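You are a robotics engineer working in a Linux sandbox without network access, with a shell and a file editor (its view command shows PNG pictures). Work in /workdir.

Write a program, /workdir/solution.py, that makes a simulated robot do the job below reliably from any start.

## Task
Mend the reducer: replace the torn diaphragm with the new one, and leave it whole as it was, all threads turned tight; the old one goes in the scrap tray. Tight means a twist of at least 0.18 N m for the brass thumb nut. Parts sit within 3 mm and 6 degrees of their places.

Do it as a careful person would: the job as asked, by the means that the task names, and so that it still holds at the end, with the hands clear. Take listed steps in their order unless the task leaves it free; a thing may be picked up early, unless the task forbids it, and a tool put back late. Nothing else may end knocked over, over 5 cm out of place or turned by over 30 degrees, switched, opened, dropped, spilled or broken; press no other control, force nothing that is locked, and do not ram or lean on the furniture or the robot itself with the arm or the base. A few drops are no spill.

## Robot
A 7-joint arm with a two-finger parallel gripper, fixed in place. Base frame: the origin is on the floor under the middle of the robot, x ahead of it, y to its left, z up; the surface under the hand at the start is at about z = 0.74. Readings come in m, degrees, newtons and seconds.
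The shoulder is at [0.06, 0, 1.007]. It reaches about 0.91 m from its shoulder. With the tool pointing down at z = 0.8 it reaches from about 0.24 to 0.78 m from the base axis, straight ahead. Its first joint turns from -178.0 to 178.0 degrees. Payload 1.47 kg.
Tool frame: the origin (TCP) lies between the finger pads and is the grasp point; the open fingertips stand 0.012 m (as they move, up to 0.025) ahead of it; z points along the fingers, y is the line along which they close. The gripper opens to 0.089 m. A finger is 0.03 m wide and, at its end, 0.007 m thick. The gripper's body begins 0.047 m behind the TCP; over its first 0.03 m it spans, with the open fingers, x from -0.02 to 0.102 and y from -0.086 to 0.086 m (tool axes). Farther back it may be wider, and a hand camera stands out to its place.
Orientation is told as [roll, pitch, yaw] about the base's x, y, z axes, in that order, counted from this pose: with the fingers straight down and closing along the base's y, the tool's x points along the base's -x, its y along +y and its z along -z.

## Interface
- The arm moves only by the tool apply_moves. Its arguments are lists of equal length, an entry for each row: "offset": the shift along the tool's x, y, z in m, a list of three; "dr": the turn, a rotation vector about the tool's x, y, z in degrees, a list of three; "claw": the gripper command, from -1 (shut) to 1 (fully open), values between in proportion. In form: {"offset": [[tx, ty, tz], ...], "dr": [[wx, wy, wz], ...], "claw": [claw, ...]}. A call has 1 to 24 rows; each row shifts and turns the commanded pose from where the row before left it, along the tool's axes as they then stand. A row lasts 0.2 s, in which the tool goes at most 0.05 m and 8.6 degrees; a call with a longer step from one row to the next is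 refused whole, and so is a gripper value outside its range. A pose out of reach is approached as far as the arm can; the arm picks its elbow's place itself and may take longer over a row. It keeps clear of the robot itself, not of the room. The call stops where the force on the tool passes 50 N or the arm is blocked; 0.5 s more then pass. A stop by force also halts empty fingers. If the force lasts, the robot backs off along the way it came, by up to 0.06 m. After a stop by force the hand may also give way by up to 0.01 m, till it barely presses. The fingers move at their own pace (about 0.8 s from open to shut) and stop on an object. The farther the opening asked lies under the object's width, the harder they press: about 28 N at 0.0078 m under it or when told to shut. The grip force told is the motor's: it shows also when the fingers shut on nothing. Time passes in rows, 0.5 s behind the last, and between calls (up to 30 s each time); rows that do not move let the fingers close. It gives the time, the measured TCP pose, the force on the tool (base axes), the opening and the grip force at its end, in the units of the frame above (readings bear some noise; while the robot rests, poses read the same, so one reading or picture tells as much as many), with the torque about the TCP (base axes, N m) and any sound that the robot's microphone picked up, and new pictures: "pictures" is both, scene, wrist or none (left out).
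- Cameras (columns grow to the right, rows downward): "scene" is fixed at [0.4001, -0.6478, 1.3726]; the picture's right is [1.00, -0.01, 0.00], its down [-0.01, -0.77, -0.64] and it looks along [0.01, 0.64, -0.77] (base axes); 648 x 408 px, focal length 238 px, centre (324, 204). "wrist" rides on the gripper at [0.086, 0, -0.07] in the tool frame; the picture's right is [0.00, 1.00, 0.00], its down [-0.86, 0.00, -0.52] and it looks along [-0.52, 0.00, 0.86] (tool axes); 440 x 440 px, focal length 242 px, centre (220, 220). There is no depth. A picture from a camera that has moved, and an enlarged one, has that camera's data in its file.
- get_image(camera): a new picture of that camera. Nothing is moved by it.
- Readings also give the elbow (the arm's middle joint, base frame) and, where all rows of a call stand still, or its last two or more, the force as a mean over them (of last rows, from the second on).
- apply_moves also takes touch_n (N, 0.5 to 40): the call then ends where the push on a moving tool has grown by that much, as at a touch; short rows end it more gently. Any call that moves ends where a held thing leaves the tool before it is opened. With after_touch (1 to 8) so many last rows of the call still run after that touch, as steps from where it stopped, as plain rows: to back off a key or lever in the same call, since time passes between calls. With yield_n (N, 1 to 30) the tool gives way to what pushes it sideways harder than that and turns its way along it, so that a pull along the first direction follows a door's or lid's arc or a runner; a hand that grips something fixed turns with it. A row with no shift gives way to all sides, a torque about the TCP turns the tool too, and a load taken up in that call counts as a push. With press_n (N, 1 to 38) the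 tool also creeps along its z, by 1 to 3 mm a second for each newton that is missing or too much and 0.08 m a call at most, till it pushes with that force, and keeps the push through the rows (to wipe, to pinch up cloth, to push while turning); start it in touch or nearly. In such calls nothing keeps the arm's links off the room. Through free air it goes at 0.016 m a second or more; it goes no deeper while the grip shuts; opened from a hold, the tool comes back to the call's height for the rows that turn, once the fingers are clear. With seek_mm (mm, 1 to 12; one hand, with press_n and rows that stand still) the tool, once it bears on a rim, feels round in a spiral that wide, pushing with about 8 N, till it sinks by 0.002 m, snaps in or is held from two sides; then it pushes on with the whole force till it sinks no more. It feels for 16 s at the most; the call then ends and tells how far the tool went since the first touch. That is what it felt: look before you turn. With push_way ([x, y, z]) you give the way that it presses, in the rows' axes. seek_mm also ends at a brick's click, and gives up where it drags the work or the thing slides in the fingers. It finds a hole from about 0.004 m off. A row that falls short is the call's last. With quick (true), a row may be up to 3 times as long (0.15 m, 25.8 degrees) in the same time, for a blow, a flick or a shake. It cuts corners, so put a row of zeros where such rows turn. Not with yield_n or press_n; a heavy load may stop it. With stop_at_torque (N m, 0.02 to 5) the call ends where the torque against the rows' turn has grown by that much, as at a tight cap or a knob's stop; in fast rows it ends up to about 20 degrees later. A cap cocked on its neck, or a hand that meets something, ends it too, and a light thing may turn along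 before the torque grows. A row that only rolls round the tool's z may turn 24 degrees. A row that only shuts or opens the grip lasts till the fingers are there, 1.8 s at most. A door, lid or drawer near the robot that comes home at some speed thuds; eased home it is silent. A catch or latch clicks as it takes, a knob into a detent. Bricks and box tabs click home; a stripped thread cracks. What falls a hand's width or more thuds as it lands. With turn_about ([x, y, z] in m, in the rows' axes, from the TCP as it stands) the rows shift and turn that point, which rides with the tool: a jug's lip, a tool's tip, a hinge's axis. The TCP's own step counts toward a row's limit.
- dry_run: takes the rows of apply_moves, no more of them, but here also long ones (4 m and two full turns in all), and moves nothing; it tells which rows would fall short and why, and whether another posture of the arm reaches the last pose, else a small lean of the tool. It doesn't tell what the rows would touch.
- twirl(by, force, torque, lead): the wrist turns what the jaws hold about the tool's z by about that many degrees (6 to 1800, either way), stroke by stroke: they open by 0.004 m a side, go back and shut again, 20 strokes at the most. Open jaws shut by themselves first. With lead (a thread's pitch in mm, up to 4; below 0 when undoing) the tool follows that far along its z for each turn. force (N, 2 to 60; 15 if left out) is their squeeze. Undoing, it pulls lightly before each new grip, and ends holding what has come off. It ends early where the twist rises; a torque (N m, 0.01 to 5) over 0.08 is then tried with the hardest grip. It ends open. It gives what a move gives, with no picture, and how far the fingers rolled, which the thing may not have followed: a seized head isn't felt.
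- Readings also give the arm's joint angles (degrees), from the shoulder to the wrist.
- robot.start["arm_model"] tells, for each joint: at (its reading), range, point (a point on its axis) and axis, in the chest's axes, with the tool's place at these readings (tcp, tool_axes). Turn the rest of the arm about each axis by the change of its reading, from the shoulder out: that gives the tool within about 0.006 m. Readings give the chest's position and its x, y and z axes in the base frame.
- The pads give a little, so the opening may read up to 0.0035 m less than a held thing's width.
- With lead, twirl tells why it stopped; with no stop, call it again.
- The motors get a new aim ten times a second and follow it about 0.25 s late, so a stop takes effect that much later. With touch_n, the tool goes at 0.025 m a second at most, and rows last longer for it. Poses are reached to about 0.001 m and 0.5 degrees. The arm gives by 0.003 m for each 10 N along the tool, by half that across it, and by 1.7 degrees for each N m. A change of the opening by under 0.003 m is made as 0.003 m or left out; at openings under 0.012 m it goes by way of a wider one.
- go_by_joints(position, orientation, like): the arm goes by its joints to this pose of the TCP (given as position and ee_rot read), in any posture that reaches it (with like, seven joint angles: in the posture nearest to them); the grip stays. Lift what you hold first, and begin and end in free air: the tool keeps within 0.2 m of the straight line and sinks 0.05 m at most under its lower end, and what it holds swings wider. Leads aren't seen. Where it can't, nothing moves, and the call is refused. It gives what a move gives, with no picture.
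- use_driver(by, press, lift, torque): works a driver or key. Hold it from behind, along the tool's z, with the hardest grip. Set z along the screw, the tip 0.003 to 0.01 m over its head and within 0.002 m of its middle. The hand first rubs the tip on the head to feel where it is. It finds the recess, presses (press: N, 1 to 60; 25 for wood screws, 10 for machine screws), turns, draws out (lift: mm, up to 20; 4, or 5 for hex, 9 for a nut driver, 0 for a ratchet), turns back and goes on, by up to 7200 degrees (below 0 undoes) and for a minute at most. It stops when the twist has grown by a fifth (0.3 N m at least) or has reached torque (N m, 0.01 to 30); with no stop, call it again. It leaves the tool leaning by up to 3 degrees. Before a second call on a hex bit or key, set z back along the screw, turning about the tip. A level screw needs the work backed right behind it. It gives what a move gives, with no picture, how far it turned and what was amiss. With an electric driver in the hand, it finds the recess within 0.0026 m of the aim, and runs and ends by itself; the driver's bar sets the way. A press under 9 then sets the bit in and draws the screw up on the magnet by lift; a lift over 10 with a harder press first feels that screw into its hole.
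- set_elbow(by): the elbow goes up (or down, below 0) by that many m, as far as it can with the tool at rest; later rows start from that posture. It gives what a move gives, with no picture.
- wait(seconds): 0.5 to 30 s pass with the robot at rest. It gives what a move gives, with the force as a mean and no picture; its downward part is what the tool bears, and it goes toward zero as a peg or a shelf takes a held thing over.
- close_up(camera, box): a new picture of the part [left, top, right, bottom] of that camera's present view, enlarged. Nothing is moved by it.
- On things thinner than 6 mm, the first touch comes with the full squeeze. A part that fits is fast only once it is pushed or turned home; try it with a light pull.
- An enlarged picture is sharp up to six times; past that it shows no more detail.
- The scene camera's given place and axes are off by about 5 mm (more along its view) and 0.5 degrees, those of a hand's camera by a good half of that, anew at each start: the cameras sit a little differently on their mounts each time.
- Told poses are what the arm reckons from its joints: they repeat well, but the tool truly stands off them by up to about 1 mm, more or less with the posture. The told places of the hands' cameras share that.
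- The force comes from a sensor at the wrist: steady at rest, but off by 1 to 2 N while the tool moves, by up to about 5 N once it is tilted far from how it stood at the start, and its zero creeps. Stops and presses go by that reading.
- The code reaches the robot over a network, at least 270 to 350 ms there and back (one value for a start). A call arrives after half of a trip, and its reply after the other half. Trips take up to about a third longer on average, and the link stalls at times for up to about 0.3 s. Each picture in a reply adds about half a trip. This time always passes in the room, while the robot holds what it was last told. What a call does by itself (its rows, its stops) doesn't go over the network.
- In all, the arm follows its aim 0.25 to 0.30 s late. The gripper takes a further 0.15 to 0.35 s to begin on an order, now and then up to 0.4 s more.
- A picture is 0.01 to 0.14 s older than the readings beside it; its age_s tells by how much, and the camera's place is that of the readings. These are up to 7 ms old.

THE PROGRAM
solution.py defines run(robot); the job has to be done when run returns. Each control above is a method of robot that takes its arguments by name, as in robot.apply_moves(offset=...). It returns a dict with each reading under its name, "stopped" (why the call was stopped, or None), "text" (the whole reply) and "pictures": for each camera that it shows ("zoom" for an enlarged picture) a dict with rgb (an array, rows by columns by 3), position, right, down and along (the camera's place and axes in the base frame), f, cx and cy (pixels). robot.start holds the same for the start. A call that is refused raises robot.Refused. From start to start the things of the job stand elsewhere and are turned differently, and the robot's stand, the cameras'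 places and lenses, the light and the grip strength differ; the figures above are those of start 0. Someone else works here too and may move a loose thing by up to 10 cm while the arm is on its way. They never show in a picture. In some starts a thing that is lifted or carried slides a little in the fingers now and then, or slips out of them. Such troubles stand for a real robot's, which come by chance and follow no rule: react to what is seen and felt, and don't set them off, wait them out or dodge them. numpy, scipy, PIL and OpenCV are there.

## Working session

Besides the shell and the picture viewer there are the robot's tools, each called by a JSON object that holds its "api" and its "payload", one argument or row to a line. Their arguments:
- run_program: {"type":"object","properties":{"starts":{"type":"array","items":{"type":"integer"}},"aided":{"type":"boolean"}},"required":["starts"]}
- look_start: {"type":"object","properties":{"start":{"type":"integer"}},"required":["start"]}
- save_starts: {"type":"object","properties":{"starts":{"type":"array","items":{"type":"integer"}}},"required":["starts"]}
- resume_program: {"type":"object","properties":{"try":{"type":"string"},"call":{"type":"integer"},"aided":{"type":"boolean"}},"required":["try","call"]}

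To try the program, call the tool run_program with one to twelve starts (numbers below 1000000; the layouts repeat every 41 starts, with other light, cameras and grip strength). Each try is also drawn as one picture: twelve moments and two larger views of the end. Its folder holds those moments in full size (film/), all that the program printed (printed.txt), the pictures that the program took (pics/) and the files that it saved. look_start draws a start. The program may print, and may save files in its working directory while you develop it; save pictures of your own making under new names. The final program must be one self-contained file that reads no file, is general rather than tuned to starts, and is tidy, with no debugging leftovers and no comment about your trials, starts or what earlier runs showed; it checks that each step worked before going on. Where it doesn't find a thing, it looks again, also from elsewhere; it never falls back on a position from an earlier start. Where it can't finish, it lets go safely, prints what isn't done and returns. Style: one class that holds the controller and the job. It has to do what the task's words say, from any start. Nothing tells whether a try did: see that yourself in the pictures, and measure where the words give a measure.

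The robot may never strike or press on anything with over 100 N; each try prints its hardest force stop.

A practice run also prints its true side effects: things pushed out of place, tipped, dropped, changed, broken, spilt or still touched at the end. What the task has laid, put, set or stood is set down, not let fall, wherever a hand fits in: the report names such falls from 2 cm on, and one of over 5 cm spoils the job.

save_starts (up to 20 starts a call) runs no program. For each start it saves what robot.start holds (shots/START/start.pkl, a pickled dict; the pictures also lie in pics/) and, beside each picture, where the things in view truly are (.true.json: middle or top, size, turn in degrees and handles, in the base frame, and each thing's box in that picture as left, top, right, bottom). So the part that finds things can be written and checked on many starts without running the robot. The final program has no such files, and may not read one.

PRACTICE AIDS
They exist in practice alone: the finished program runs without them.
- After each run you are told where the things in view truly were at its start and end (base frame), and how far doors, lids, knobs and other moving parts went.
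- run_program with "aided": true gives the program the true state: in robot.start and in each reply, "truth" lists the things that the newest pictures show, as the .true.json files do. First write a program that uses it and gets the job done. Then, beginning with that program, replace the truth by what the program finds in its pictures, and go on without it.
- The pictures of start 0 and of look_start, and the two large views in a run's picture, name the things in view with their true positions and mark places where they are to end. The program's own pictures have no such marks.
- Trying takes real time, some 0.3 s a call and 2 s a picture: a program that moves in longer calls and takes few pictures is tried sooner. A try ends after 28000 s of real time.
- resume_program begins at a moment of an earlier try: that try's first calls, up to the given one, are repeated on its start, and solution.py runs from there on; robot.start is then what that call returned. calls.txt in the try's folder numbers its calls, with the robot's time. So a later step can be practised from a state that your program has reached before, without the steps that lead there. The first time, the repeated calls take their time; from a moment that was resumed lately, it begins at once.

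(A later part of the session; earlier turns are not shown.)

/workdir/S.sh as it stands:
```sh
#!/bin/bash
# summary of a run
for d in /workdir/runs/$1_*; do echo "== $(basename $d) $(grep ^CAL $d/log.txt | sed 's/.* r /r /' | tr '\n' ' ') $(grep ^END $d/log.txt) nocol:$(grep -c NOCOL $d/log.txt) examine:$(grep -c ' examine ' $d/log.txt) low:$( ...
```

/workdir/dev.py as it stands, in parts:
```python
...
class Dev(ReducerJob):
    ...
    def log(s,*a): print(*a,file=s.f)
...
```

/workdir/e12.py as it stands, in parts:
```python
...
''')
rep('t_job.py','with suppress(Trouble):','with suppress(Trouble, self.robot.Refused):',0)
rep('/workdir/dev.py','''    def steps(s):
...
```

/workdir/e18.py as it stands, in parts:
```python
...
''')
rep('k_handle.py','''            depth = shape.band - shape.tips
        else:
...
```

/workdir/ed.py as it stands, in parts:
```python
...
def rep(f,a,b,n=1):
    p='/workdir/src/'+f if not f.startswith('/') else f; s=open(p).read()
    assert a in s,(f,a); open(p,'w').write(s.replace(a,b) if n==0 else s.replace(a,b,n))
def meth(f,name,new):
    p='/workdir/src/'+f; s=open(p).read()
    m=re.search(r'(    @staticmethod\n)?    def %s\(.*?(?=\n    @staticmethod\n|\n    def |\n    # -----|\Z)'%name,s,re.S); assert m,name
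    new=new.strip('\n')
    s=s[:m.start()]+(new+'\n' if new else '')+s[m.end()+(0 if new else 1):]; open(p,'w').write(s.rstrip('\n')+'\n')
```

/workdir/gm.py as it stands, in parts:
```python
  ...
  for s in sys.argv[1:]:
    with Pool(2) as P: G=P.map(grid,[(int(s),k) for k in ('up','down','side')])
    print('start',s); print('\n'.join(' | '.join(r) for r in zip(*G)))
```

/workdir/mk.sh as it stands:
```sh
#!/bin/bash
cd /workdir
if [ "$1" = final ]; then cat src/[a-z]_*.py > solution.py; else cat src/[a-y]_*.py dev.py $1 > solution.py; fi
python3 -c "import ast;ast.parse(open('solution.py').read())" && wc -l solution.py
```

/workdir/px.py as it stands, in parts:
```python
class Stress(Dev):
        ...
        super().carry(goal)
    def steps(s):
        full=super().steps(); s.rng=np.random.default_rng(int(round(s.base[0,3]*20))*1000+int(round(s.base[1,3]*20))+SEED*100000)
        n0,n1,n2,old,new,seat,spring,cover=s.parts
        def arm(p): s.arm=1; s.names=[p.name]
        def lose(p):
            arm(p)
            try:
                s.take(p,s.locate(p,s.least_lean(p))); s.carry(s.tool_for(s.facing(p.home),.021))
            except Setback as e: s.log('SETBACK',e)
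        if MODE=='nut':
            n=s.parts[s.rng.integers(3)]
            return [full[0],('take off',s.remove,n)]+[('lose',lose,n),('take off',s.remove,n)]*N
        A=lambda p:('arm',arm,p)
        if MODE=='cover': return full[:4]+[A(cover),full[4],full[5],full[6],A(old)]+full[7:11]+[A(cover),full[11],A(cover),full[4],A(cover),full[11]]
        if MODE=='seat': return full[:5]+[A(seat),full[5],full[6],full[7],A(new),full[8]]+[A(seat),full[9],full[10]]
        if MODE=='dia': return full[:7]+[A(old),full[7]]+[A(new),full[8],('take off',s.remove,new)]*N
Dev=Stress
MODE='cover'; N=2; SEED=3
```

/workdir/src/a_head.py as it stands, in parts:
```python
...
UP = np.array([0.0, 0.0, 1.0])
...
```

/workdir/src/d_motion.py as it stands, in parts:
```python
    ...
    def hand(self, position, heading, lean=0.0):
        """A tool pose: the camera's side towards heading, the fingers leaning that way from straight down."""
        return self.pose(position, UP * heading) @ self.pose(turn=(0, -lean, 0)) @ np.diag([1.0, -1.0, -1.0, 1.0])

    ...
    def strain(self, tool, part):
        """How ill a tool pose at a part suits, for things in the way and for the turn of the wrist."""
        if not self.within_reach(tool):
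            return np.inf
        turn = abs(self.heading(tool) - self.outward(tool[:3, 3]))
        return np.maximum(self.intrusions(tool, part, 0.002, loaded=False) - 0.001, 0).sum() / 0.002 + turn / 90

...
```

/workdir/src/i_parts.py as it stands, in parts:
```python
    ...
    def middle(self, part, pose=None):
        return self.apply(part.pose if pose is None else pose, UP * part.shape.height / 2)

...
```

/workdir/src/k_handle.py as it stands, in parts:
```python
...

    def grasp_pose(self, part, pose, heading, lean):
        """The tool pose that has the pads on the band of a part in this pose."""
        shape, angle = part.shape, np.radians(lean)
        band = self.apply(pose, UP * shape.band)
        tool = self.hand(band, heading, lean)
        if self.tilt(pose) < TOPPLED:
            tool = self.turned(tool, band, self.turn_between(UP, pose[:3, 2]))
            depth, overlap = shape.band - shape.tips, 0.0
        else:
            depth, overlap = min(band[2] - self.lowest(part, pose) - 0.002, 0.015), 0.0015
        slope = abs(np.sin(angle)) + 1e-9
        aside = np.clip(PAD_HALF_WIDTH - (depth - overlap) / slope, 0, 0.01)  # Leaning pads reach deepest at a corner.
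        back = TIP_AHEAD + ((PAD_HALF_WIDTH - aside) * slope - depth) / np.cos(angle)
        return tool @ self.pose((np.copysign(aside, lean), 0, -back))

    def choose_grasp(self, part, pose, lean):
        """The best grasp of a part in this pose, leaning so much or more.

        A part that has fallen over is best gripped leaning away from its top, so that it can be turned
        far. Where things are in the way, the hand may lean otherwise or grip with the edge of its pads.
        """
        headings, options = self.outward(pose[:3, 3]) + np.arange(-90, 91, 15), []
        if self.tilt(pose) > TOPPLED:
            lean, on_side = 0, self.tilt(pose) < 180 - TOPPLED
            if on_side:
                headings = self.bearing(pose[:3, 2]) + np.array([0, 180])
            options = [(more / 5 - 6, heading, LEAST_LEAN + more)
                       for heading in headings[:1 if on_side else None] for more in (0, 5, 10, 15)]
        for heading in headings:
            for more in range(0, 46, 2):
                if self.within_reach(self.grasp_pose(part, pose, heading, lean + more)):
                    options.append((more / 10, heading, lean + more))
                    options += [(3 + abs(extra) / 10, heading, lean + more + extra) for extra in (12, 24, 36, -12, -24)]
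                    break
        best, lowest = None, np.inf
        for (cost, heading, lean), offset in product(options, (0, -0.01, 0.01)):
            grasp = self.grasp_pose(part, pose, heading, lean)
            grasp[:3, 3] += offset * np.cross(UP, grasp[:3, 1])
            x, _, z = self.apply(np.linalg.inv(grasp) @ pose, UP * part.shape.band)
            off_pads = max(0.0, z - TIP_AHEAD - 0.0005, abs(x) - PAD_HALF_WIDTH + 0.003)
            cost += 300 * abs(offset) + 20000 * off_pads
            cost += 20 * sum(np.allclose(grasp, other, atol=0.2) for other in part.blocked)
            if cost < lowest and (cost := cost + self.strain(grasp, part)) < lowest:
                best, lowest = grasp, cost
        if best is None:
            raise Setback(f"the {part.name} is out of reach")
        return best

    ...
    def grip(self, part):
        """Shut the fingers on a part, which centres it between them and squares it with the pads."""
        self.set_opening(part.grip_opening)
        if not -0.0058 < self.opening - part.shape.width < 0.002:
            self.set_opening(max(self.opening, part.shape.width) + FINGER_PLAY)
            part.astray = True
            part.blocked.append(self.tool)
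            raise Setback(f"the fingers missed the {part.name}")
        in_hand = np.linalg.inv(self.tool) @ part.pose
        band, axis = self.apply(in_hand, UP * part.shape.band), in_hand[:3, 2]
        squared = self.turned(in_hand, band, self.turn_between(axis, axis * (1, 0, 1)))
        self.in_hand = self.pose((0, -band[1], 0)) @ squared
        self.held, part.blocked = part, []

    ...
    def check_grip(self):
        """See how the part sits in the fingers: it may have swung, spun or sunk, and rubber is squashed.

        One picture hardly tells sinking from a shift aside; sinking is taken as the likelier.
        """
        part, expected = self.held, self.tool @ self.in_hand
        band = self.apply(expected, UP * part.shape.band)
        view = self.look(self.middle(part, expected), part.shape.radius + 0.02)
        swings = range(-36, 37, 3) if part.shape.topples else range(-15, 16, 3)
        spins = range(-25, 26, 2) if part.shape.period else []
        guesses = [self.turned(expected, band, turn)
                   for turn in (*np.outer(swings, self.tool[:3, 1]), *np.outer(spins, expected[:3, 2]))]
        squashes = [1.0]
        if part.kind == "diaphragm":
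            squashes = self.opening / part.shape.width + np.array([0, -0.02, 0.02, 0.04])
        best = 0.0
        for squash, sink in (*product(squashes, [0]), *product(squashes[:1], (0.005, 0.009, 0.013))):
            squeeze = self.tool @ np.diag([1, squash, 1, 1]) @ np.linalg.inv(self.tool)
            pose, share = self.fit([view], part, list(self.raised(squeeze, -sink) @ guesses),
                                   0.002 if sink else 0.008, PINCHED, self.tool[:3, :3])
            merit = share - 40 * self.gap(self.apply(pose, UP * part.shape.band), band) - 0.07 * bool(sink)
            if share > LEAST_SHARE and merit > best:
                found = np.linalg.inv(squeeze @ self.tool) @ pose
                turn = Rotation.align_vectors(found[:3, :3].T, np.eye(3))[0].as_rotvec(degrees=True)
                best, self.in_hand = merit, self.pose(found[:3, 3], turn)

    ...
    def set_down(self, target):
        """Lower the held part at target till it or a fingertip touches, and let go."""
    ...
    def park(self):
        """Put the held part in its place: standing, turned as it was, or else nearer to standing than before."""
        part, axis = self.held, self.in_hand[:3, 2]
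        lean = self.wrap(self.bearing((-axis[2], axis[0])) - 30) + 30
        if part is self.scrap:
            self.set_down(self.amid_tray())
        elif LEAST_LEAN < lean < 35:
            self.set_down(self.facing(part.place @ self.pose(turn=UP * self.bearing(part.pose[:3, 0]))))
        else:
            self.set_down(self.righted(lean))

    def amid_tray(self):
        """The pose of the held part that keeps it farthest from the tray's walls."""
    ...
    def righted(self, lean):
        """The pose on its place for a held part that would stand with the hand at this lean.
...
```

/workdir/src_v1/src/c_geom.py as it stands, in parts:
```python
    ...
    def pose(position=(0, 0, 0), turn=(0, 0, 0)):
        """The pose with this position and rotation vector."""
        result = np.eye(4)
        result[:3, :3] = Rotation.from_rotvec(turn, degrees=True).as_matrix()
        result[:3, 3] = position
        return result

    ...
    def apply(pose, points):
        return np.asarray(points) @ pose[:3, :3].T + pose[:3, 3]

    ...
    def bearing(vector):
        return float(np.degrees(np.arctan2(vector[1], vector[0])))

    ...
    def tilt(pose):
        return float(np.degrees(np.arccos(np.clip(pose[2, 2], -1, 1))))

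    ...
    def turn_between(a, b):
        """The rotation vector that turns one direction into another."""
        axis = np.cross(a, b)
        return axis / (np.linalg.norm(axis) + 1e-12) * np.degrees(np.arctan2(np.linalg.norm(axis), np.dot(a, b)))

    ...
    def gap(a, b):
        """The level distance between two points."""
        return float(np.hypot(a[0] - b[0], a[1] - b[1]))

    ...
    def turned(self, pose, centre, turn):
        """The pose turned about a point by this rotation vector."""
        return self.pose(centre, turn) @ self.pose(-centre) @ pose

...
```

View /workdir/pics/a.png

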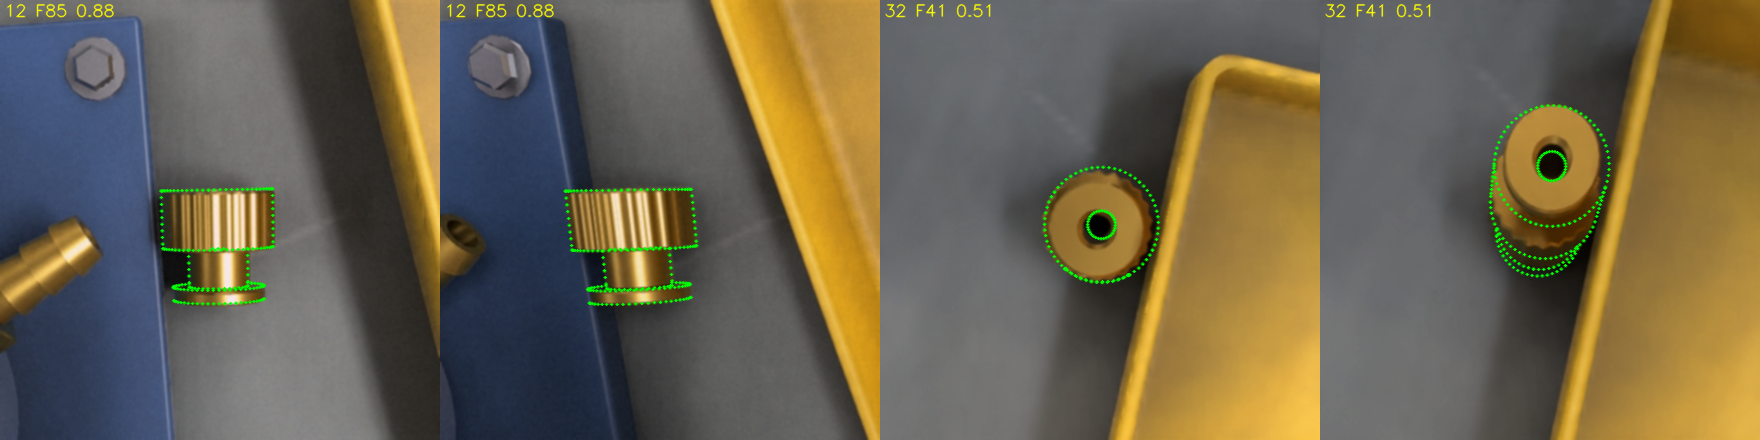

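```bash
cd /workdir && cat > e19.py <<'E'
from ed import *
rep('k_handle.py','''    def grasp_pose(self''','''    @staticmethod
    def by_ends(tool, pose):
        """Whether the fingers close along the axis of a part in this pose."""
        return abs(tool[:3, 1] @ pose[:3, 2]) > 0.9

    def grip_point(self, part, pose, tool):
        """The point of a part's axis that comes midway between the pads."""
        return self.middle(part, pose) if self.by_ends(tool, pose) else self.apply(pose, UP * part.shape.band)

    def grasp_pose(self''')
rep('k_handle.py','''        band = self.apply(pose, UP * shape.band)
        tool = self.hand(band''','''        band = self.grip_point(part, pose, self.hand(pose[:3, 3], heading))
        tool = self.hand(band''')
rep('k_handle.py','''        far. Where things are in the way, the hand may lean otherwise or grip with the edge of its pads.
''','''        far. Where things are in the way, the hand may lean otherwise, grip with the edge of its pads,
        or take a lying nut by its ends.
''')
rep('k_handle.py','''                headings = self.bearing(pose[:3, 2]) + np.array([0, 180])
''','''                any_side = part.kind == "nut" and abs(self.tilt(pose) - 90) < 20
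                headings = self.bearing(pose[:3, 2]) + np.arange(0, 360, 90 if any_side else 180)
''')
rep('k_handle.py','300 * abs(offset) + 20000 * off_pads','300 * abs(offset) + 20000 * off_pads + 4 * self.by_ends(grasp, pose)')
rep('k_handle.py','''        band, axis = self.apply(in_hand, UP * part.shape.band), in_hand[:3, 2]
        squared = self.turned(in_hand, band, self.turn_between(axis, axis * (1, 0, 1)))
''','''        band, axis = self.grip_point(part, in_hand, self.pose()), in_hand[:3, 2]
        kept = (0, 1, 0) if self.by_ends(self.tool, part.pose) else (1, 0, 1)
        squared = self.turned(in_hand, band, self.turn_between(axis, axis * kept))
''')
rep('k_handle.py','''        swings = range(-36, 37, 3) if part.shape.topples else range(-15, 16, 3)
''','''        most = 0 if self.by_ends(self.tool, expected) else 36 if part.shape.topples else 15
        swings = range(-most, most + 1, 3)
''')
rep('k_handle.py','''            self.set_down(self.amid_tray())
''','''            self.set_down(self.amid_tray())
        elif self.by_ends(self.pose(), self.in_hand):
            self.set_down(self.righted(90))
''')
rep('t_job.py','tries=8','tries=10')
E
python3 e19.py && ./mk.sh pw.py && sed -i "s/for k in ('up','down','side')/for k in ('down','side')/" gm.py && OMP_NUM_THREADS=1 python3 gm.py 0 20
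```

```text
1810 solution.py
start 0
..........................TT######### | .........................TTT#########
..........................T########## | .........................TT##########
.........................TT########## | .........................TT##########
........................B.T########## | ..................BB......T##########
......                   ..########## | ......                   BB##########
...... ...B...###BB..... T########### | ....B. ...BBBB###B...... B###########
...... .###BB#####BB###. B########### | ...... B###BB#####BB###. B###########
...... ################# B########### | ...... ################# B###########
...... ################# T########### | ...... ################# T###########
...... B###############B ############ | ...... B###############B ############
...... BBB###########BBB T.B.......## | ...... BBB###########BBB .BB..TTT.T##
...... ..#############B. ............ | ...... .B#############B. ........T...
...... B###############. ............ | ...... .###############. ............
...... ..#############B. ............ | ...... .B#############.. ............
...... ...BBB#####BBB... ............ | ...... ...BBB#####BB.... ............
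...... .....B#####B..... ............ | ...... ....BB#####B..... ............
......                   ............ | ......                   ............
.......................B............. | B.......B....B.......................
..................................... | .....................................
..................................... | .....................................
..................................... | .....................................
start 20
..................................... | .....................................
..................................... | ...............B.....................
..................................... | ..........B..........................
..................................... | .........BB.B..B.B.BBBBB..T...T.TT...
......                   B...TTB...## | ......                   BTTTT.TTTT##
...... ...BBBB###BBBB.TB############# | .....B ...BBBB###BBBB.TB#############
...... .###BB#####BB###B############# | ...... B###BB#####BB###T#############
.....B ################# ############ | ...... ################# ############
...... ################# ############ | ...... ################# ############
...... B###############B ############ | ...... .###############B ############
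...... .BB###########BBB ############ | .....B .BB###########BBB ############
...... .B#############B. ############ | ...... BB#############BB ############
...... .###############. ############ | ...... .###############T ############
...... ..#############T. B########### | ...... .B#############.. T###########
...... ...BBB#####BBB... B########### | ...... ...BBB#####BB...T T###########
...... ....BB#####BB.... B########### | ...... .....B#####BB.... B###########
......                   T########### | ......                   B###########
.......B..................######T.... | ..........................######TTTT.
..........................T.......... | ........BB...........................
..................................... | .....................................
..................................... | .....................................
```

{"api": "run_program", "payload": {
  "starts": [12,20],
  "aided": true
}}

```text
start 12: the program ran to its end; ended at 590 s after 255 calls; force stops 0; side effects: none; picture: runs/039_start12/film.png
truly, at the start (base frame, m): diaphragm middle [0.515, 0.164, 0.751], turned 14.0 degrees; reducer cover middle [0.673, 0.05, 0.827], turned -90.0 degrees; brass thumb nut middle [0.72, 0.05, 0.817], turned -90.0 degrees; brass thumb nut middle [0.63, 0.102, 0.817], turned -90.0 degrees; brass thumb nut middle [0.63, -0.002, 0.817], turned -90.0 degrees; torn diaphragm middle [0.673, 0.05, 0.809], turned -90.0 degrees; scrap top [0.68, -0.151, 0.744], turned -77.0 degrees
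truly, at the end (base frame, m): diaphragm middle [0.515, 0.164, 0.751], turned 14.0 degrees; reducer cover middle [0.673, 0.05, 0.827], turned -90.0 degrees; brass thumb nut middle [0.72, 0.05, 0.817], turned -90.0 degrees; brass thumb nut middle [0.63, 0.102, 0.817], turned -90.0 degrees; brass thumb nut middle [0.531, -0.111, 0.752], turned 139.0 degrees; scrap top [0.686, -0.177, 0.744], turned -78.0 degrees; scrap tray middle [0.686, -0.177, 0.757], turned -78.0 degrees; reducer leaflet middle [0.957, 0.152, 0.873], turned -90.0 degrees
Trying again: the right thumb nut lay against the scrap tray.
The diaphragm is replaced and the reducer is whole and tight.

start 20: the program ran to its end; ended at 608 s after 269 calls; force stops 0; side effects: none; picture: runs/039_start20/film.png
truly, at the start (base frame, m): diaphragm middle [0.79, 0.251, 0.751], turned -42.0 degrees; reducer cover middle [0.723, 0.0, 0.827], turned -90.0 degrees; brass thumb nut middle [0.77, 0.0, 0.817], turned -90.0 degrees; brass thumb nut middle [0.68, 0.052, 0.817], turned -90.0 degrees; brass thumb nut middle [0.68, -0.052, 0.817], turned -90.0 degrees; scrap top [0.704, -0.192, 0.744], turned -84.0 degrees
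truly, at the end (base frame, m): diaphragm middle [0.79, 0.251, 0.751], turned -42.0 degrees; reducer cover middle [0.723, 0.0, 0.827], turned -90.0 degrees; brass thumb nut middle [0.77, 0.0, 0.817], turned -90.0 degrees; brass thumb nut middle [0.68, 0.052, 0.817], turned -90.0 degrees; brass thumb nut middle [0.544, -0.115, 0.752], turned -108.0 degrees; scrap top [0.706, -0.219, 0.744], turned -85.0 degrees; scrap tray middle [0.706, -0.219, 0.757], turned -85.0 degrees; reducer leaflet middle [1.036, -0.018, 0.873], turned -92.0 degrees
Trying again: the right thumb nut lay against the scrap tray.
The diaphragm is replaced and the reducer is whole and tight.
```

```bash
cd /workdir && ./S.sh 039; grep -h "grip<pick" runs/039*/log.txt | cut -c1-130
```

```text
== 039_start12 r 0.603  END t 590.0 nocol:0 examine:6 low:
DROP tray [0.0, 0.0, 0.0] [679.7, -151.3, 744.6] [([0.68, -0.151, 0.744], -77.0)]
DROP near 0 [-90.6, -171.9, 0.0] call 118
DROP tray [0.0, 0.0, 0.0] [679.7, -151.3, 744.6] [([0.68, -0.151, 0.744], -77.0)]
DROP left 15 [-19.9, -104.9, 0.0] call 182
SETBACK the right lay against the scrap tray call 206
DROP tray [4.2, -24.3, 0.0] [685.4, -178.3, 744.6] [([0.686, -0.177, 0.744], -78.0)]
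== 039_start20 r 0.650  END t 607.7 nocol:0 examine:11 low:
DROP tray [0.0, 0.0, 0.0] [703.9, -193.2, 744.4] [([0.704, -0.192, 0.744], -84.0)]
DROP left 15 [-75.0, -96.5, 0.0] call 118
SETBACK the right lay against the scrap tray call 159
DROP tray [2.3, -24.7, 1.2] [705.5, -215.6, 744.4] [([0.706, -0.215, 0.744], -85.0)]
DROP left 15 [32.9, -109.0, 0.0] call 228
DROP tray [2.3, -24.7, 1.2] [705.5, -215.6, 744.4] [([0.706, -0.219, 0.744], -85.0)]
  M113 t242 grip<pick p[0.5254, -0.1115, 0.7739] r[0.2, 0.1, 166.5] F[-0.2, -0.1, -0.1] Mz0.01 w0.0248 g28 j[-16, 10, -7]  
  M134 t286 grip<pick p[0.546, -0.1061, 0.7679] r[-0.2, -0.2, -150.3] F[-0.1, 0.1, -0.2] Mz0.00 w0.0248 g28 j[-18, 13, -51]  
  M153 t342 grip<pick p[0.6218, 0.2532, 0.7712] r[0.2, -27.2, -97.0] F[-0.3, -0.2, 0.4] Mz0.02 w0.0255 g28 j[-11, -12, -47]  
  M177 t399 grip<pick p[0.6146, 0.2422, 0.7723] r[-0.4, 0.3, -156.5] F[-0.4, -0.1, 0.0] Mz0.00 w0.0252 g28 j[5, -3, 2]  
  M219 t499 grip<pick p[0.7209, -0.0519, 0.7696] r[-0.2, 12.0, 99.7] F[0.1, -0.2, 0.5] Mz0.00 w0.0252 g28 j[-19, 4, 78]  
  M237 t548 grip<pick p[0.5208, -0.1221, 0.7722] r[0.3, -32.1, 76.8] F[0.0, -0.4, 0.3] Mz0.00 w0.0255 g28 j[-4, 43, 44]  
  M113 t242 grip<pick p[0.5452, -0.1165, 0.7742] r[0.3, 0.2, 166.6] F[0.3, 0.0, 0.1] Mz0.00 w0.0249 g28 j[-3, 2, -1]  
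  M172 t376 grip<pick p[0.6902, -0.0978, 0.7719] r[0.1, -26.9, 81.6] F[-0.5, 1.2, 0.3] Mz-0.06 w0.0249 g28 j[5, 26, 66]  
  M199 t443 grip<pick p[0.5553, -0.1134, 0.7719] r[-0.1, -32.2, -132.8] F[-0.4, -2.0, -0.3] Mz-0.07 w0.0249 g28 j[3, -28, -33]  
  M223 t498 grip<pick p[0.5453, -0.1164, 0.7735] r[0.2, -0.1, 166.7] F[-0.3, 0.2, -0.4] Mz0.01 w0.0249 g28 j[-15, 10, -7]  
  M244 t547 grip<pick p[0.7253, -0.1032, 0.7713] r[-0.1, -26.8, 53.7] F[-0.5, 0.9, -0.8] Mz-0.05 w0.0252 g28 j[-15, 50, 79]  
```

```bash
cd /workdir && python3 - <<'E'
s=open('px.py').read()
s=s.replace("n=s.parts[s.rng.integers(3)]","n=s.parts[0]").replace("MODE='cover'; N=2; SEED=3","MODE='nut'; N=3; SEED=5")
s=s.replace("    def steps(s):","""    def strain(s,tool,part):
        r=super().strain(tool,part)
        if getattr(part,'kind','')=='nut' and not s.held and part.place is not None and s.gap(part.pose[:3,3],part.place[:3,3])>.08 and s.tilt(part.pose)>45 and not s.by_ends(tool,part.pose): r+=12
        return r
    def grip(s,part):
        if s.by_ends(s.tool,part.pose): s.log('DROP ends call',s.robot.n)
        super().grip(part)
    def steps(s):""")
open('px2.py','w').write(s)
E
./mk.sh px2.py
```

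```text
1820 solution.py
```

{"api": "run_program", "payload": {
  "starts": [1,3,7,9,14,20,23,30,33,37],
  "aided": true
}}

```text
start 1: the program ran to its end; ended at 871 s after 361 calls; force stops 0; side effects: none; picture: runs/040_start1/film.png
truly, at the start (base frame, m): diaphragm middle [0.741, 0.273, 0.751], turned -88.0 degrees; reducer cover middle [0.723, 0.1, 0.827], turned -90.0 degrees; brass thumb nut middle [0.77, 0.1, 0.817], turned -90.0 degrees; brass thumb nut middle [0.68, 0.152, 0.817], turned -90.0 degrees; brass thumb nut middle [0.68, 0.048, 0.817], turned -90.0 degrees; torn diaphragm middle [0.723, 0.1, 0.809], turned -90.0 degrees; scrap top [0.754, -0.096, 0.744], turned -72.0 degrees
truly, at the end (base frame, m): diaphragm middle [0.741, 0.273, 0.751], turned -88.0 degrees; reducer cover middle [0.723, 0.1, 0.827], turned -90.0 degrees; brass thumb nut middle [0.55, 0.219, 0.752], turned -20.0 degrees; brass thumb nut middle [0.68, 0.152, 0.817], turned -90.0 degrees; brass thumb nut middle [0.68, 0.048, 0.817], turned -90.0 degrees; scrap top [0.754, -0.096, 0.744], turned -72.0 degrees; scrap tray middle [0.754, -0.096, 0.757], turned -72.0 degrees; reducer leaflet middle [1.045, 0.02, 0.873], turned -76.0 degrees
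The diaphragm is replaced and the reducer is whole and tight.

start 3: the program ran to its end; ended at 696 s after 290 calls; force stops 0; side effects: none; picture: runs/040_start3/film.png
truly, at the start (base frame, m): diaphragm middle [0.741, 0.184, 0.751], turned 56.0 degrees; reducer cover middle [0.723, 0.0, 0.827], turned -90.0 degrees; brass thumb nut middle [0.77, 0.0, 0.817], turned -90.0 degrees; brass thumb nut middle [0.68, 0.052, 0.817], turned -90.0 degrees; brass thumb nut middle [0.68, -0.052, 0.817], turned -90.0 degrees; scrap top [0.811, -0.219, 0.744], turned -92.0 degrees
truly, at the end (base frame, m): diaphragm middle [0.741, 0.184, 0.751], turned 56.0 degrees; reducer cover middle [0.723, 0.0, 0.827], turned -90.0 degrees; brass thumb nut middle [0.554, 0.13, 0.752], turned 38.0 degrees; brass thumb nut middle [0.68, 0.052, 0.817], turned -90.0 degrees; brass thumb nut middle [0.68, -0.052, 0.817], turned -90.0 degrees; scrap top [0.811, -0.219, 0.744], turned -92.0 degrees; scrap tray middle [0.811, -0.219, 0.757], turned -92.0 degrees; reducer leaflet middle [1.055, -0.088, 0.873], turned -80.0 degrees
Trying again: the fingers missed the far thumb nut.
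The diaphragm is replaced and the reducer is whole and tight.

start 7: the program ran to its end; ended at 945 s after 360 calls; force stops 0; side effects: none; picture: runs/040_start7/film.png
truly, at the start (base frame, m): diaphragm middle [0.534, 0.355, 0.751], turned 121.0 degrees; reducer cover middle [0.673, 0.2, 0.827], turned -90.0 degrees; brass thumb nut middle [0.72, 0.2, 0.817], turned -90.0 degrees; brass thumb nut middle [0.63, 0.252, 0.817], turned -90.0 degrees; brass thumb nut middle [0.63, 0.148, 0.817], turned -90.0 degrees; torn diaphragm middle [0.673, 0.2, 0.809], turned -90.0 degrees; scrap top [0.708, -0.026, 0.744], turned -89.0 degrees
truly, at the end (base frame, m): diaphragm middle [0.534, 0.355, 0.751], turned 121.0 degrees; reducer cover middle [0.673, 0.2, 0.827], turned -90.0 degrees; brass thumb nut middle [0.444, 0.279, 0.752], turned -112.0 degrees; brass thumb nut middle [0.63, 0.252, 0.817], turned -90.0 degrees; brass thumb nut middle [0.63, 0.148, 0.817], turned -90.0 degrees; scrap top [0.708, -0.026, 0.744], turned -89.0 degrees; scrap tray middle [0.708, -0.026, 0.757], turned -89.0 degrees; reducer leaflet middle [0.978, 0.275, 0.873], turned -82.0 degrees
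Trying again: the far thumb nut slipped out of the fingers.
The diaphragm is replaced and the reducer is whole and tight.

start 9: the program ran to its end; ended at 3863 s after 1523 calls; force stops 0; side effects: none; picture: runs/040_start9/film.png
truly, at the start (base frame, m): diaphragm middle [0.637, 0.327, 0.751], turned -1.0 degrees; reducer cover middle [0.673, 0.15, 0.827], turned -90.0 degrees; brass thumb nut middle [0.72, 0.15, 0.817], turned -90.0 degrees; brass thumb nut middle [0.63, 0.202, 0.817], turned -90.0 degrees; brass thumb nut middle [0.63, 0.098, 0.817], turned -90.0 degrees; torn diaphragm middle [0.673, 0.15, 0.809], turned -90.0 degrees; scrap top [0.74, -0.065, 0.744], turned -100.0 degrees; nozzle set box middle [0.415, -0.49, 0.757], turned 3.0 degrees
truly, at the end (base frame, m): diaphragm middle [0.637, 0.327, 0.751], turned -1.0 degrees; reducer cover middle [0.673, 0.15, 0.827], turned -90.0 degrees; brass thumb nut middle [0.917, 0.168, 0.753], turned 27.0 degrees; brass thumb nut middle [0.63, 0.202, 0.817], turned -90.0 degrees; brass thumb nut middle [0.63, 0.098, 0.817], turned -90.0 degrees; torn diaphragm middle [0.673, 0.15, 0.809], turned -90.0 degrees; scrap top [0.74, -0.065, 0.744], turned -100.0 degrees; scrap tray middle [0.74, -0.065, 0.757], turned -100.0 degrees; reducer leaflet middle [1.019, 0.073, 0.873], turned -95.0 degrees; temperature sensor middle [0.64, 0.534, 0.765], turned -90.0 degrees
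Trying again: the far thumb nut slipped out of the fingers.
Trying again: the far thumb nut was not found.
Trying again: the far thumb nut was not found.
Trying again: the far thumb nut was not found.
Trying again: the far thumb nut was not found.
Trying again: the far thumb nut was not found.
Trying again: the far thumb nut was not found.
Trying again: the far thumb nut was not found.
Trying again: the far thumb nut was not found.
Stopped: the far thumb nut was not found. Not done: take off the far thumb nut.

start 14: the program ran to its end; ended at 4199 s after 1670 calls; force stops 0; side effects: none; picture: runs/040_start14/film.png
truly, at the start (base frame, m): diaphragm middle [0.553, 0.171, 0.751], turned -81.0 degrees; reducer cover middle [0.673, 0.0, 0.827], turned -90.0 degrees; brass thumb nut middle [0.72, 0.0, 0.817], turned -90.0 degrees; brass thumb nut middle [0.63, 0.052, 0.817], turned -90.0 degrees; brass thumb nut middle [0.63, -0.052, 0.817], turned -90.0 degrees; torn diaphragm middle [0.673, 0.0, 0.809], turned -90.0 degrees; scrap top [0.696, -0.203, 0.744], turned -96.0 degrees
truly, at the end (base frame, m): diaphragm middle [0.553, 0.171, 0.751], turned -81.0 degrees; reducer cover middle [0.673, 0.0, 0.827], turned -90.0 degrees; brass thumb nut middle [0.929, 0.116, 0.753], turned 4.0 degrees; brass thumb nut middle [0.63, 0.052, 0.817], turned -90.0 degrees; brass thumb nut middle [0.63, -0.052, 0.817], turned -90.0 degrees; scrap top [0.696, -0.203, 0.744], turned -96.0 degrees; scrap tray middle [0.696, -0.203, 0.757], turned -96.0 degrees; reducer leaflet middle [1.013, -0.056, 0.873], turned -109.0 degrees; temperature sensor middle [0.64, 0.384, 0.765], turned -90.0 degrees
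Trying again: the far thumb nut was not found.
Trying again: the far thumb nut was not found.
Trying again: the far thumb nut was not found.
Trying again: the far thumb nut was not found.
Trying again: the far thumb nut was not found.
Trying again: the far thumb nut was not found.
Trying again: the far thumb nut was not found.
Trying again: the far thumb nut was not found.
Trying again: the far thumb nut was not found.
Stopped: the far thumb nut was not found. Not done: take off the far thumb nut, lose the far thumb nut, take off the far thumb nut, lose the far thumb nut, take off the far thumb nut.

start 20: the program ran to its end; ended at 4450 s after 1681 calls; force stops 0; side effects: none; picture: runs/040_start20/film.png
truly, at the start (base frame, m): diaphragm middle [0.79, 0.251, 0.751], turned -42.0 degrees; reducer cover middle [0.723, 0.0, 0.827], turned -90.0 degrees; brass thumb nut middle [0.77, 0.0, 0.817], turned -90.0 degrees; brass thumb nut middle [0.68, 0.052, 0.817], turned -90.0 degrees; brass thumb nut middle [0.68, -0.052, 0.817], turned -90.0 degrees; scrap top [0.704, -0.192, 0.744], turned -84.0 degrees
truly, at the end (base frame, m): diaphragm middle [0.821, 0.201, 0.751], turned -49.0 degrees; reducer cover middle [0.723, 0.0, 0.827], turned -90.0 degrees; brass thumb nut middle [0.915, 0.211, 0.753], turned -39.0 degrees; brass thumb nut middle [0.68, 0.052, 0.817], turned -90.0 degrees; brass thumb nut middle [0.68, -0.052, 0.817], turned -90.0 degrees; scrap top [0.704, -0.192, 0.744], turned -84.0 degrees; scrap tray middle [0.704, -0.192, 0.757], turned -84.0 degrees; reducer leaflet middle [1.036, -0.018, 0.873], turned -92.0 degrees
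Trying again: the far thumb nut was not found.
Trying again: the far thumb nut was not found.
Trying again: the far thumb nut was not found.
Trying again: the far thumb nut was not found.
Trying again: the far thumb nut was not found.
Trying again: the far thumb nut was not found.
Trying again: the far thumb nut was not found.
Trying again: the far thumb nut was not found.
Trying again: the far thumb nut was not found.
Stopped: the far thumb nut was not found. Not done: take off the far thumb nut, lose the far thumb nut, take off the far thumb nut, lose the far thumb nut, take off the far thumb nut.

start 23: the program ran to its end; ended at 950 s after 380 calls; force stops 0; side effects: none; picture: runs/040_start23/film.png
truly, at the start (base frame, m): diaphragm middle [0.635, 0.263, 0.751], turned -52.0 degrees; reducer cover middle [0.723, 0.05, 0.827], turned -90.0 degrees; brass thumb nut middle [0.77, 0.05, 0.817], turned -90.0 degrees; brass thumb nut middle [0.68, 0.102, 0.817], turned -90.0 degrees; brass thumb nut middle [0.68, -0.002, 0.817], turned -90.0 degrees; torn diaphragm middle [0.723, 0.05, 0.809], turned -90.0 degrees; scrap top [0.706, -0.158, 0.744], turned -84.0 degrees; scrap tray middle [0.706, -0.158, 0.757], turned -84.0 degrees
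truly, at the end (base frame, m): diaphragm middle [0.635, 0.263, 0.751], turned -52.0 degrees; reducer cover middle [0.723, 0.05, 0.827], turned -90.0 degrees; brass thumb nut middle [0.529, 0.17, 0.752], turned -56.0 degrees; brass thumb nut middle [0.68, 0.102, 0.817], turned -90.0 degrees; brass thumb nut middle [0.68, -0.002, 0.817], turned -90.0 degrees; scrap top [0.706, -0.158, 0.744], turned -84.0 degrees; scrap tray middle [0.706, -0.158, 0.757], turned -84.0 degrees; reducer leaflet middle [1.067, 0.025, 0.873], turned -103.0 degrees; temperature sensor middle [0.69, 0.434, 0.765], turned -90.0 degrees
The diaphragm is replaced and the reducer is whole and tight.

start 30: the program ran to its end; ended at 4265 s after 1661 calls; force stops 0; side effects: none; picture: runs/040_start30/film.png
truly, at the start (base frame, m): diaphragm middle [0.728, 0.187, 0.751], turned 75.0 degrees; reducer cover middle [0.723, 0.0, 0.827], turned -90.0 degrees; brass thumb nut middle [0.77, 0.0, 0.817], turned -90.0 degrees; brass thumb nut middle [0.68, 0.052, 0.817], turned -90.0 degrees; brass thumb nut middle [0.68, -0.052, 0.817], turned -90.0 degrees; torn diaphragm middle [0.723, 0.0, 0.809], turned -90.0 degrees; scrap top [0.782, -0.224, 0.744], turned -92.0 degrees; temperature sensor middle [0.69, 0.384, 0.765], turned -90.0 degrees
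truly, at the end (base frame, m): diaphragm middle [0.728, 0.187, 0.751], turned 75.0 degrees; reducer cover middle [0.723, 0.0, 0.827], turned -90.0 degrees; brass thumb nut middle [0.68, 0.052, 0.817], turned -90.0 degrees; brass thumb nut middle [0.68, -0.052, 0.817], turned -90.0 degrees; scrap top [0.782, -0.224, 0.744], turned -92.0 degrees; scrap tray middle [0.782, -0.224, 0.757], turned -92.0 degrees; reducer leaflet middle [1.032, 0.024, 0.873], turned -83.0 degrees
Trying again: the far thumb nut was not found.
Trying again: the far thumb nut was not found.
Trying again: the far thumb nut was not found.
Trying again: the far thumb nut was not found.
Trying again: the far thumb nut was not found.
Trying again: the far thumb nut was not found.
Trying again: the far thumb nut was not found.
Trying again: the far thumb nut was not found.
Trying again: the far thumb nut was not found.
Stopped: the far thumb nut was not found. Not done: take off the far thumb nut, lose the far thumb nut, take off the far thumb nut, lose the far thumb nut, take off the far thumb nut.

start 33: the program ran to its end; ended at 776 s after 313 calls; force stops 0; side effects: none; picture: runs/040_start33/film.png
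truly, at the start (base frame, m): diaphragm middle [0.464, 0.173, 0.751], turned 120.0 degrees; reducer cover middle [0.723, 0.2, 0.827], turned -90.0 degrees; brass thumb nut middle [0.77, 0.2, 0.817], turned -90.0 degrees; brass thumb nut middle [0.68, 0.252, 0.817], turned -90.0 degrees; brass thumb nut middle [0.68, 0.148, 0.817], turned -90.0 degrees; scrap top [0.765, 0.012, 0.744], turned -86.0 degrees
truly, at the end (base frame, m): diaphragm middle [0.464, 0.173, 0.751], turned 120.0 degrees; reducer cover middle [0.723, 0.2, 0.827], turned -90.0 degrees; brass thumb nut middle [0.566, 0.36, 0.752], turned -69.0 degrees; brass thumb nut middle [0.68, 0.252, 0.817], turned -90.0 degrees; brass thumb nut middle [0.68, 0.148, 0.817], turned -90.0 degrees; scrap top [0.765, 0.012, 0.744], turned -86.0 degrees; scrap tray middle [0.765, 0.012, 0.757], turned -86.0 degrees; reducer leaflet middle [1.087, 0.109, 0.873], turned -81.0 degrees
The diaphragm is replaced and the reducer is whole and tight.

start 37: the program ran to its end; ended at 2243 s after 876 calls; force stops 0; side effects: none; picture: runs/040_start37/film.png
truly, at the start (base frame, m): diaphragm middle [0.385, -0.574, 0.751], turned -9.0 degrees; reducer cover middle [0.2, -0.673, 0.827], turned -180.0 degrees; brass thumb nut middle [0.2, -0.72, 0.817], turned -180.0 degrees; brass thumb nut middle [0.252, -0.63, 0.817], turned -180.0 degrees; brass thumb nut middle [0.148, -0.63, 0.817], turned -180.0 degrees; scrap top [-0.003, -0.681, 0.744], turned -177.0 degrees; nozzle set box middle [-0.44, -0.415, 0.757], turned -87.0 degrees
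truly, at the end (base frame, m): 
Trying again: the far thumb nut is out of reach.
Trying again: the far thumb nut is out of reach.
Trying again: the far thumb nut is out of reach.
Trying again: the far thumb nut is out of reach.
Trying again: the far thumb nut is out of reach.
Trying again: the far thumb nut is out of reach.
Trying again: the far thumb nut is out of reach.
Trying again: the far thumb nut is out of reach.
Trying again: the far thumb nut is out of reach.
Stopped: the far thumb nut is out of reach. Not done: take off the far thumb nut, lose the far thumb nut, take off the far thumb nut, lose the far thumb nut, take off the far thumb nut.
```

```bash
cd /workdir && ./S.sh 040
```

```text
== 040_start1 r 0.658  END t 870.6 nocol:0 examine:8 low:
SLIP c159 far at [56.9, 34.6, 73.8]  ttilt 0 z[0.805, 0.83] w 0.0
SLIP c224 far at [-146.2, 123.7, 30.4]  ttilt 180 z[0.74, 0.765] w 0.0
SLIP c290 far at [56.0, 48.1, 65.8]  ttilt 0 z[0.805, 0.83] w 0.0
== 040_start14 r 0.601  END t 4199.3 nocol:34 examine:392 low:
SLIP c116 far at [74.3, 95.8, 43.9]  ttilt 0 z[0.805, 0.83] w 0.0
SETBACK the far was not found call 280
SETBACK the far was not found call 450
SETBACK the far was not found call 599
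SETBACK the far was not found call 755
SETBACK the far was not found call 884
SETBACK the far was not found call 1049
SETBACK the far was not found call 1193
SETBACK the far was not found call 1345
SETBACK the far was not found call 1500
SETBACK the far was not found call 1669
== 040_start20 r 0.650  END t 4449.4 nocol:35 examine:391 low:
SLIP c159 far at [52.2, 77.6, 55.4]  ttilt 0 z[0.805, 0.83] w 0.0
SETBACK the far was not found call 315
SETBACK the far was not found call 475
SETBACK the far was not found call 629
SETBACK the far was not found call 781
SETBACK the far was not found call 939
SETBACK the far was not found call 1083
SETBACK the far was not found call 1232
SETBACK the far was not found call 1380
SETBACK the far was not found call 1530
SETBACK the far was not found call 1680
== 040_start23 r 0.652  END t 950.2 nocol:0 examine:8 low:
SLIP c168 far at [-19.7, 144.9, 29.0]  ttilt 90 z[0.736, 0.77] w 0.0
DROP ends call 183
SLIP c231 far at [54.6, 48.8, 68.3]  ttilt 0 z[0.805, 0.83] w 0.0
SLIP c323 far at [57.2, 20.1, 82.2]  ttilt 0 z[0.805, 0.83] w 0.0
== 040_start3 r 0.650  END t 696.1 nocol:0 examine:5 low:
SLIP c158 far at [50.2, 87.1, 55.8]  ttilt 0 z[0.805, 0.83] w 0.0
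SLIP c200 far at [-128.2, 134.2, 16.2]  ttilt 1 z[0.74, 0.765] w 0.0
SLIP c244 far at [60.9, 52.2, 64.3]  ttilt 6 z[0.739, 0.768] w 0.0
SETBACK the fingers missed the far call 261
== 040_start30 r 0.650  END t 4264.5 nocol:21 examine:387 low:
SLIP c158 far at [52.3, 74.4, 54.6]  ttilt 0 z[0.805, 0.83] w 0.0
SETBACK the far was not found call 313
SETBACK the far was not found call 460
SETBACK the far was not found call 612
SETBACK the far was not found call 765
SETBACK the far was not found call 922
SETBACK the far was not found call 1064
SETBACK the far was not found call 1211
SETBACK the far was not found call 1360
SETBACK the far was not found call 1508
SETBACK the far was not found call 1660
== 040_start33 r 0.680  END t 775.4 nocol:0 examine:4 low:
SLIP c174 far at [-71.4, 133.0, 27.9]  ttilt 0 z[0.74, 0.765] w 0.0
SLIP c216 far at [-10.3, 145.1, 19.0]  ttilt 90 z[0.738, 0.768] w 0.0
DROP ends call 231
DROP held
== 040_start37 r 0.675  END t 2242.7 nocol:14 examine:190 low:
SLIP c166 far at [54.3, 62.5, 56.1]  w 0.0
SETBACK the far is out of reach call 244
SETBACK the far is out of reach call 311
SETBACK the far is out of reach call 382
SETBACK the far is out of reach call 453
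SETBACK the far is out of reach call 525
SETBACK the far is out of reach call 598
SETBACK the far is out of reach call 669
SETBACK the far is out of reach call 736
SETBACK the far is out of reach call 803
SETBACK the far is out of reach call 875
== 040_start7 r 0.632  END t 944.6 nocol:0 examine:15 low:F90 
SLIP c117 far at [52.2, 19.9, 76.9]  ttilt 0 z[0.805, 0.83] w 0.0
SLIP c181 far at [44.8, 41.1, 74.2]  ttilt 0 z[0.805, 0.83] w 0.0
DROP held
SETBACK the arm was stopped on its way
SLIP c311 far at [-199.1, 20.3, 167.3]  ttilt 0 z[0.805, 0.83] w 0.0
DROP ends call 325
== 040_start9 r 0.619  END t 3862.4 nocol:3 examine:352 low:F164 F320 
SLIP c120 far at [-37.9, 141.1, 31.6]  w 0.0
SLIP c184 far at [-23.6, 116.0, 40.9]  ttilt 8 z[0.739, 0.769] w 0.0
SLIP c229 far at [48.8, 45.1, 71.9]  ttilt 0 z[0.805, 0.83] w 0.0
DROP ends call 245
SLIP c249 far at [203.3, -15.0, 42.3]  ttilt 90 z[0.737, 0.768] w 0.0
SETBACK the far was not found call 397
SETBACK the far was not found call 531
SETBACK the far was not found call 674
SETBACK the far was not found call 825
SETBACK the far was not found call 976
SETBACK the far was not found call 1116
SETBACK the far was not found call 1260
SETBACK the far was not found call 1392
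SETBACK the far was not found call 1522
```

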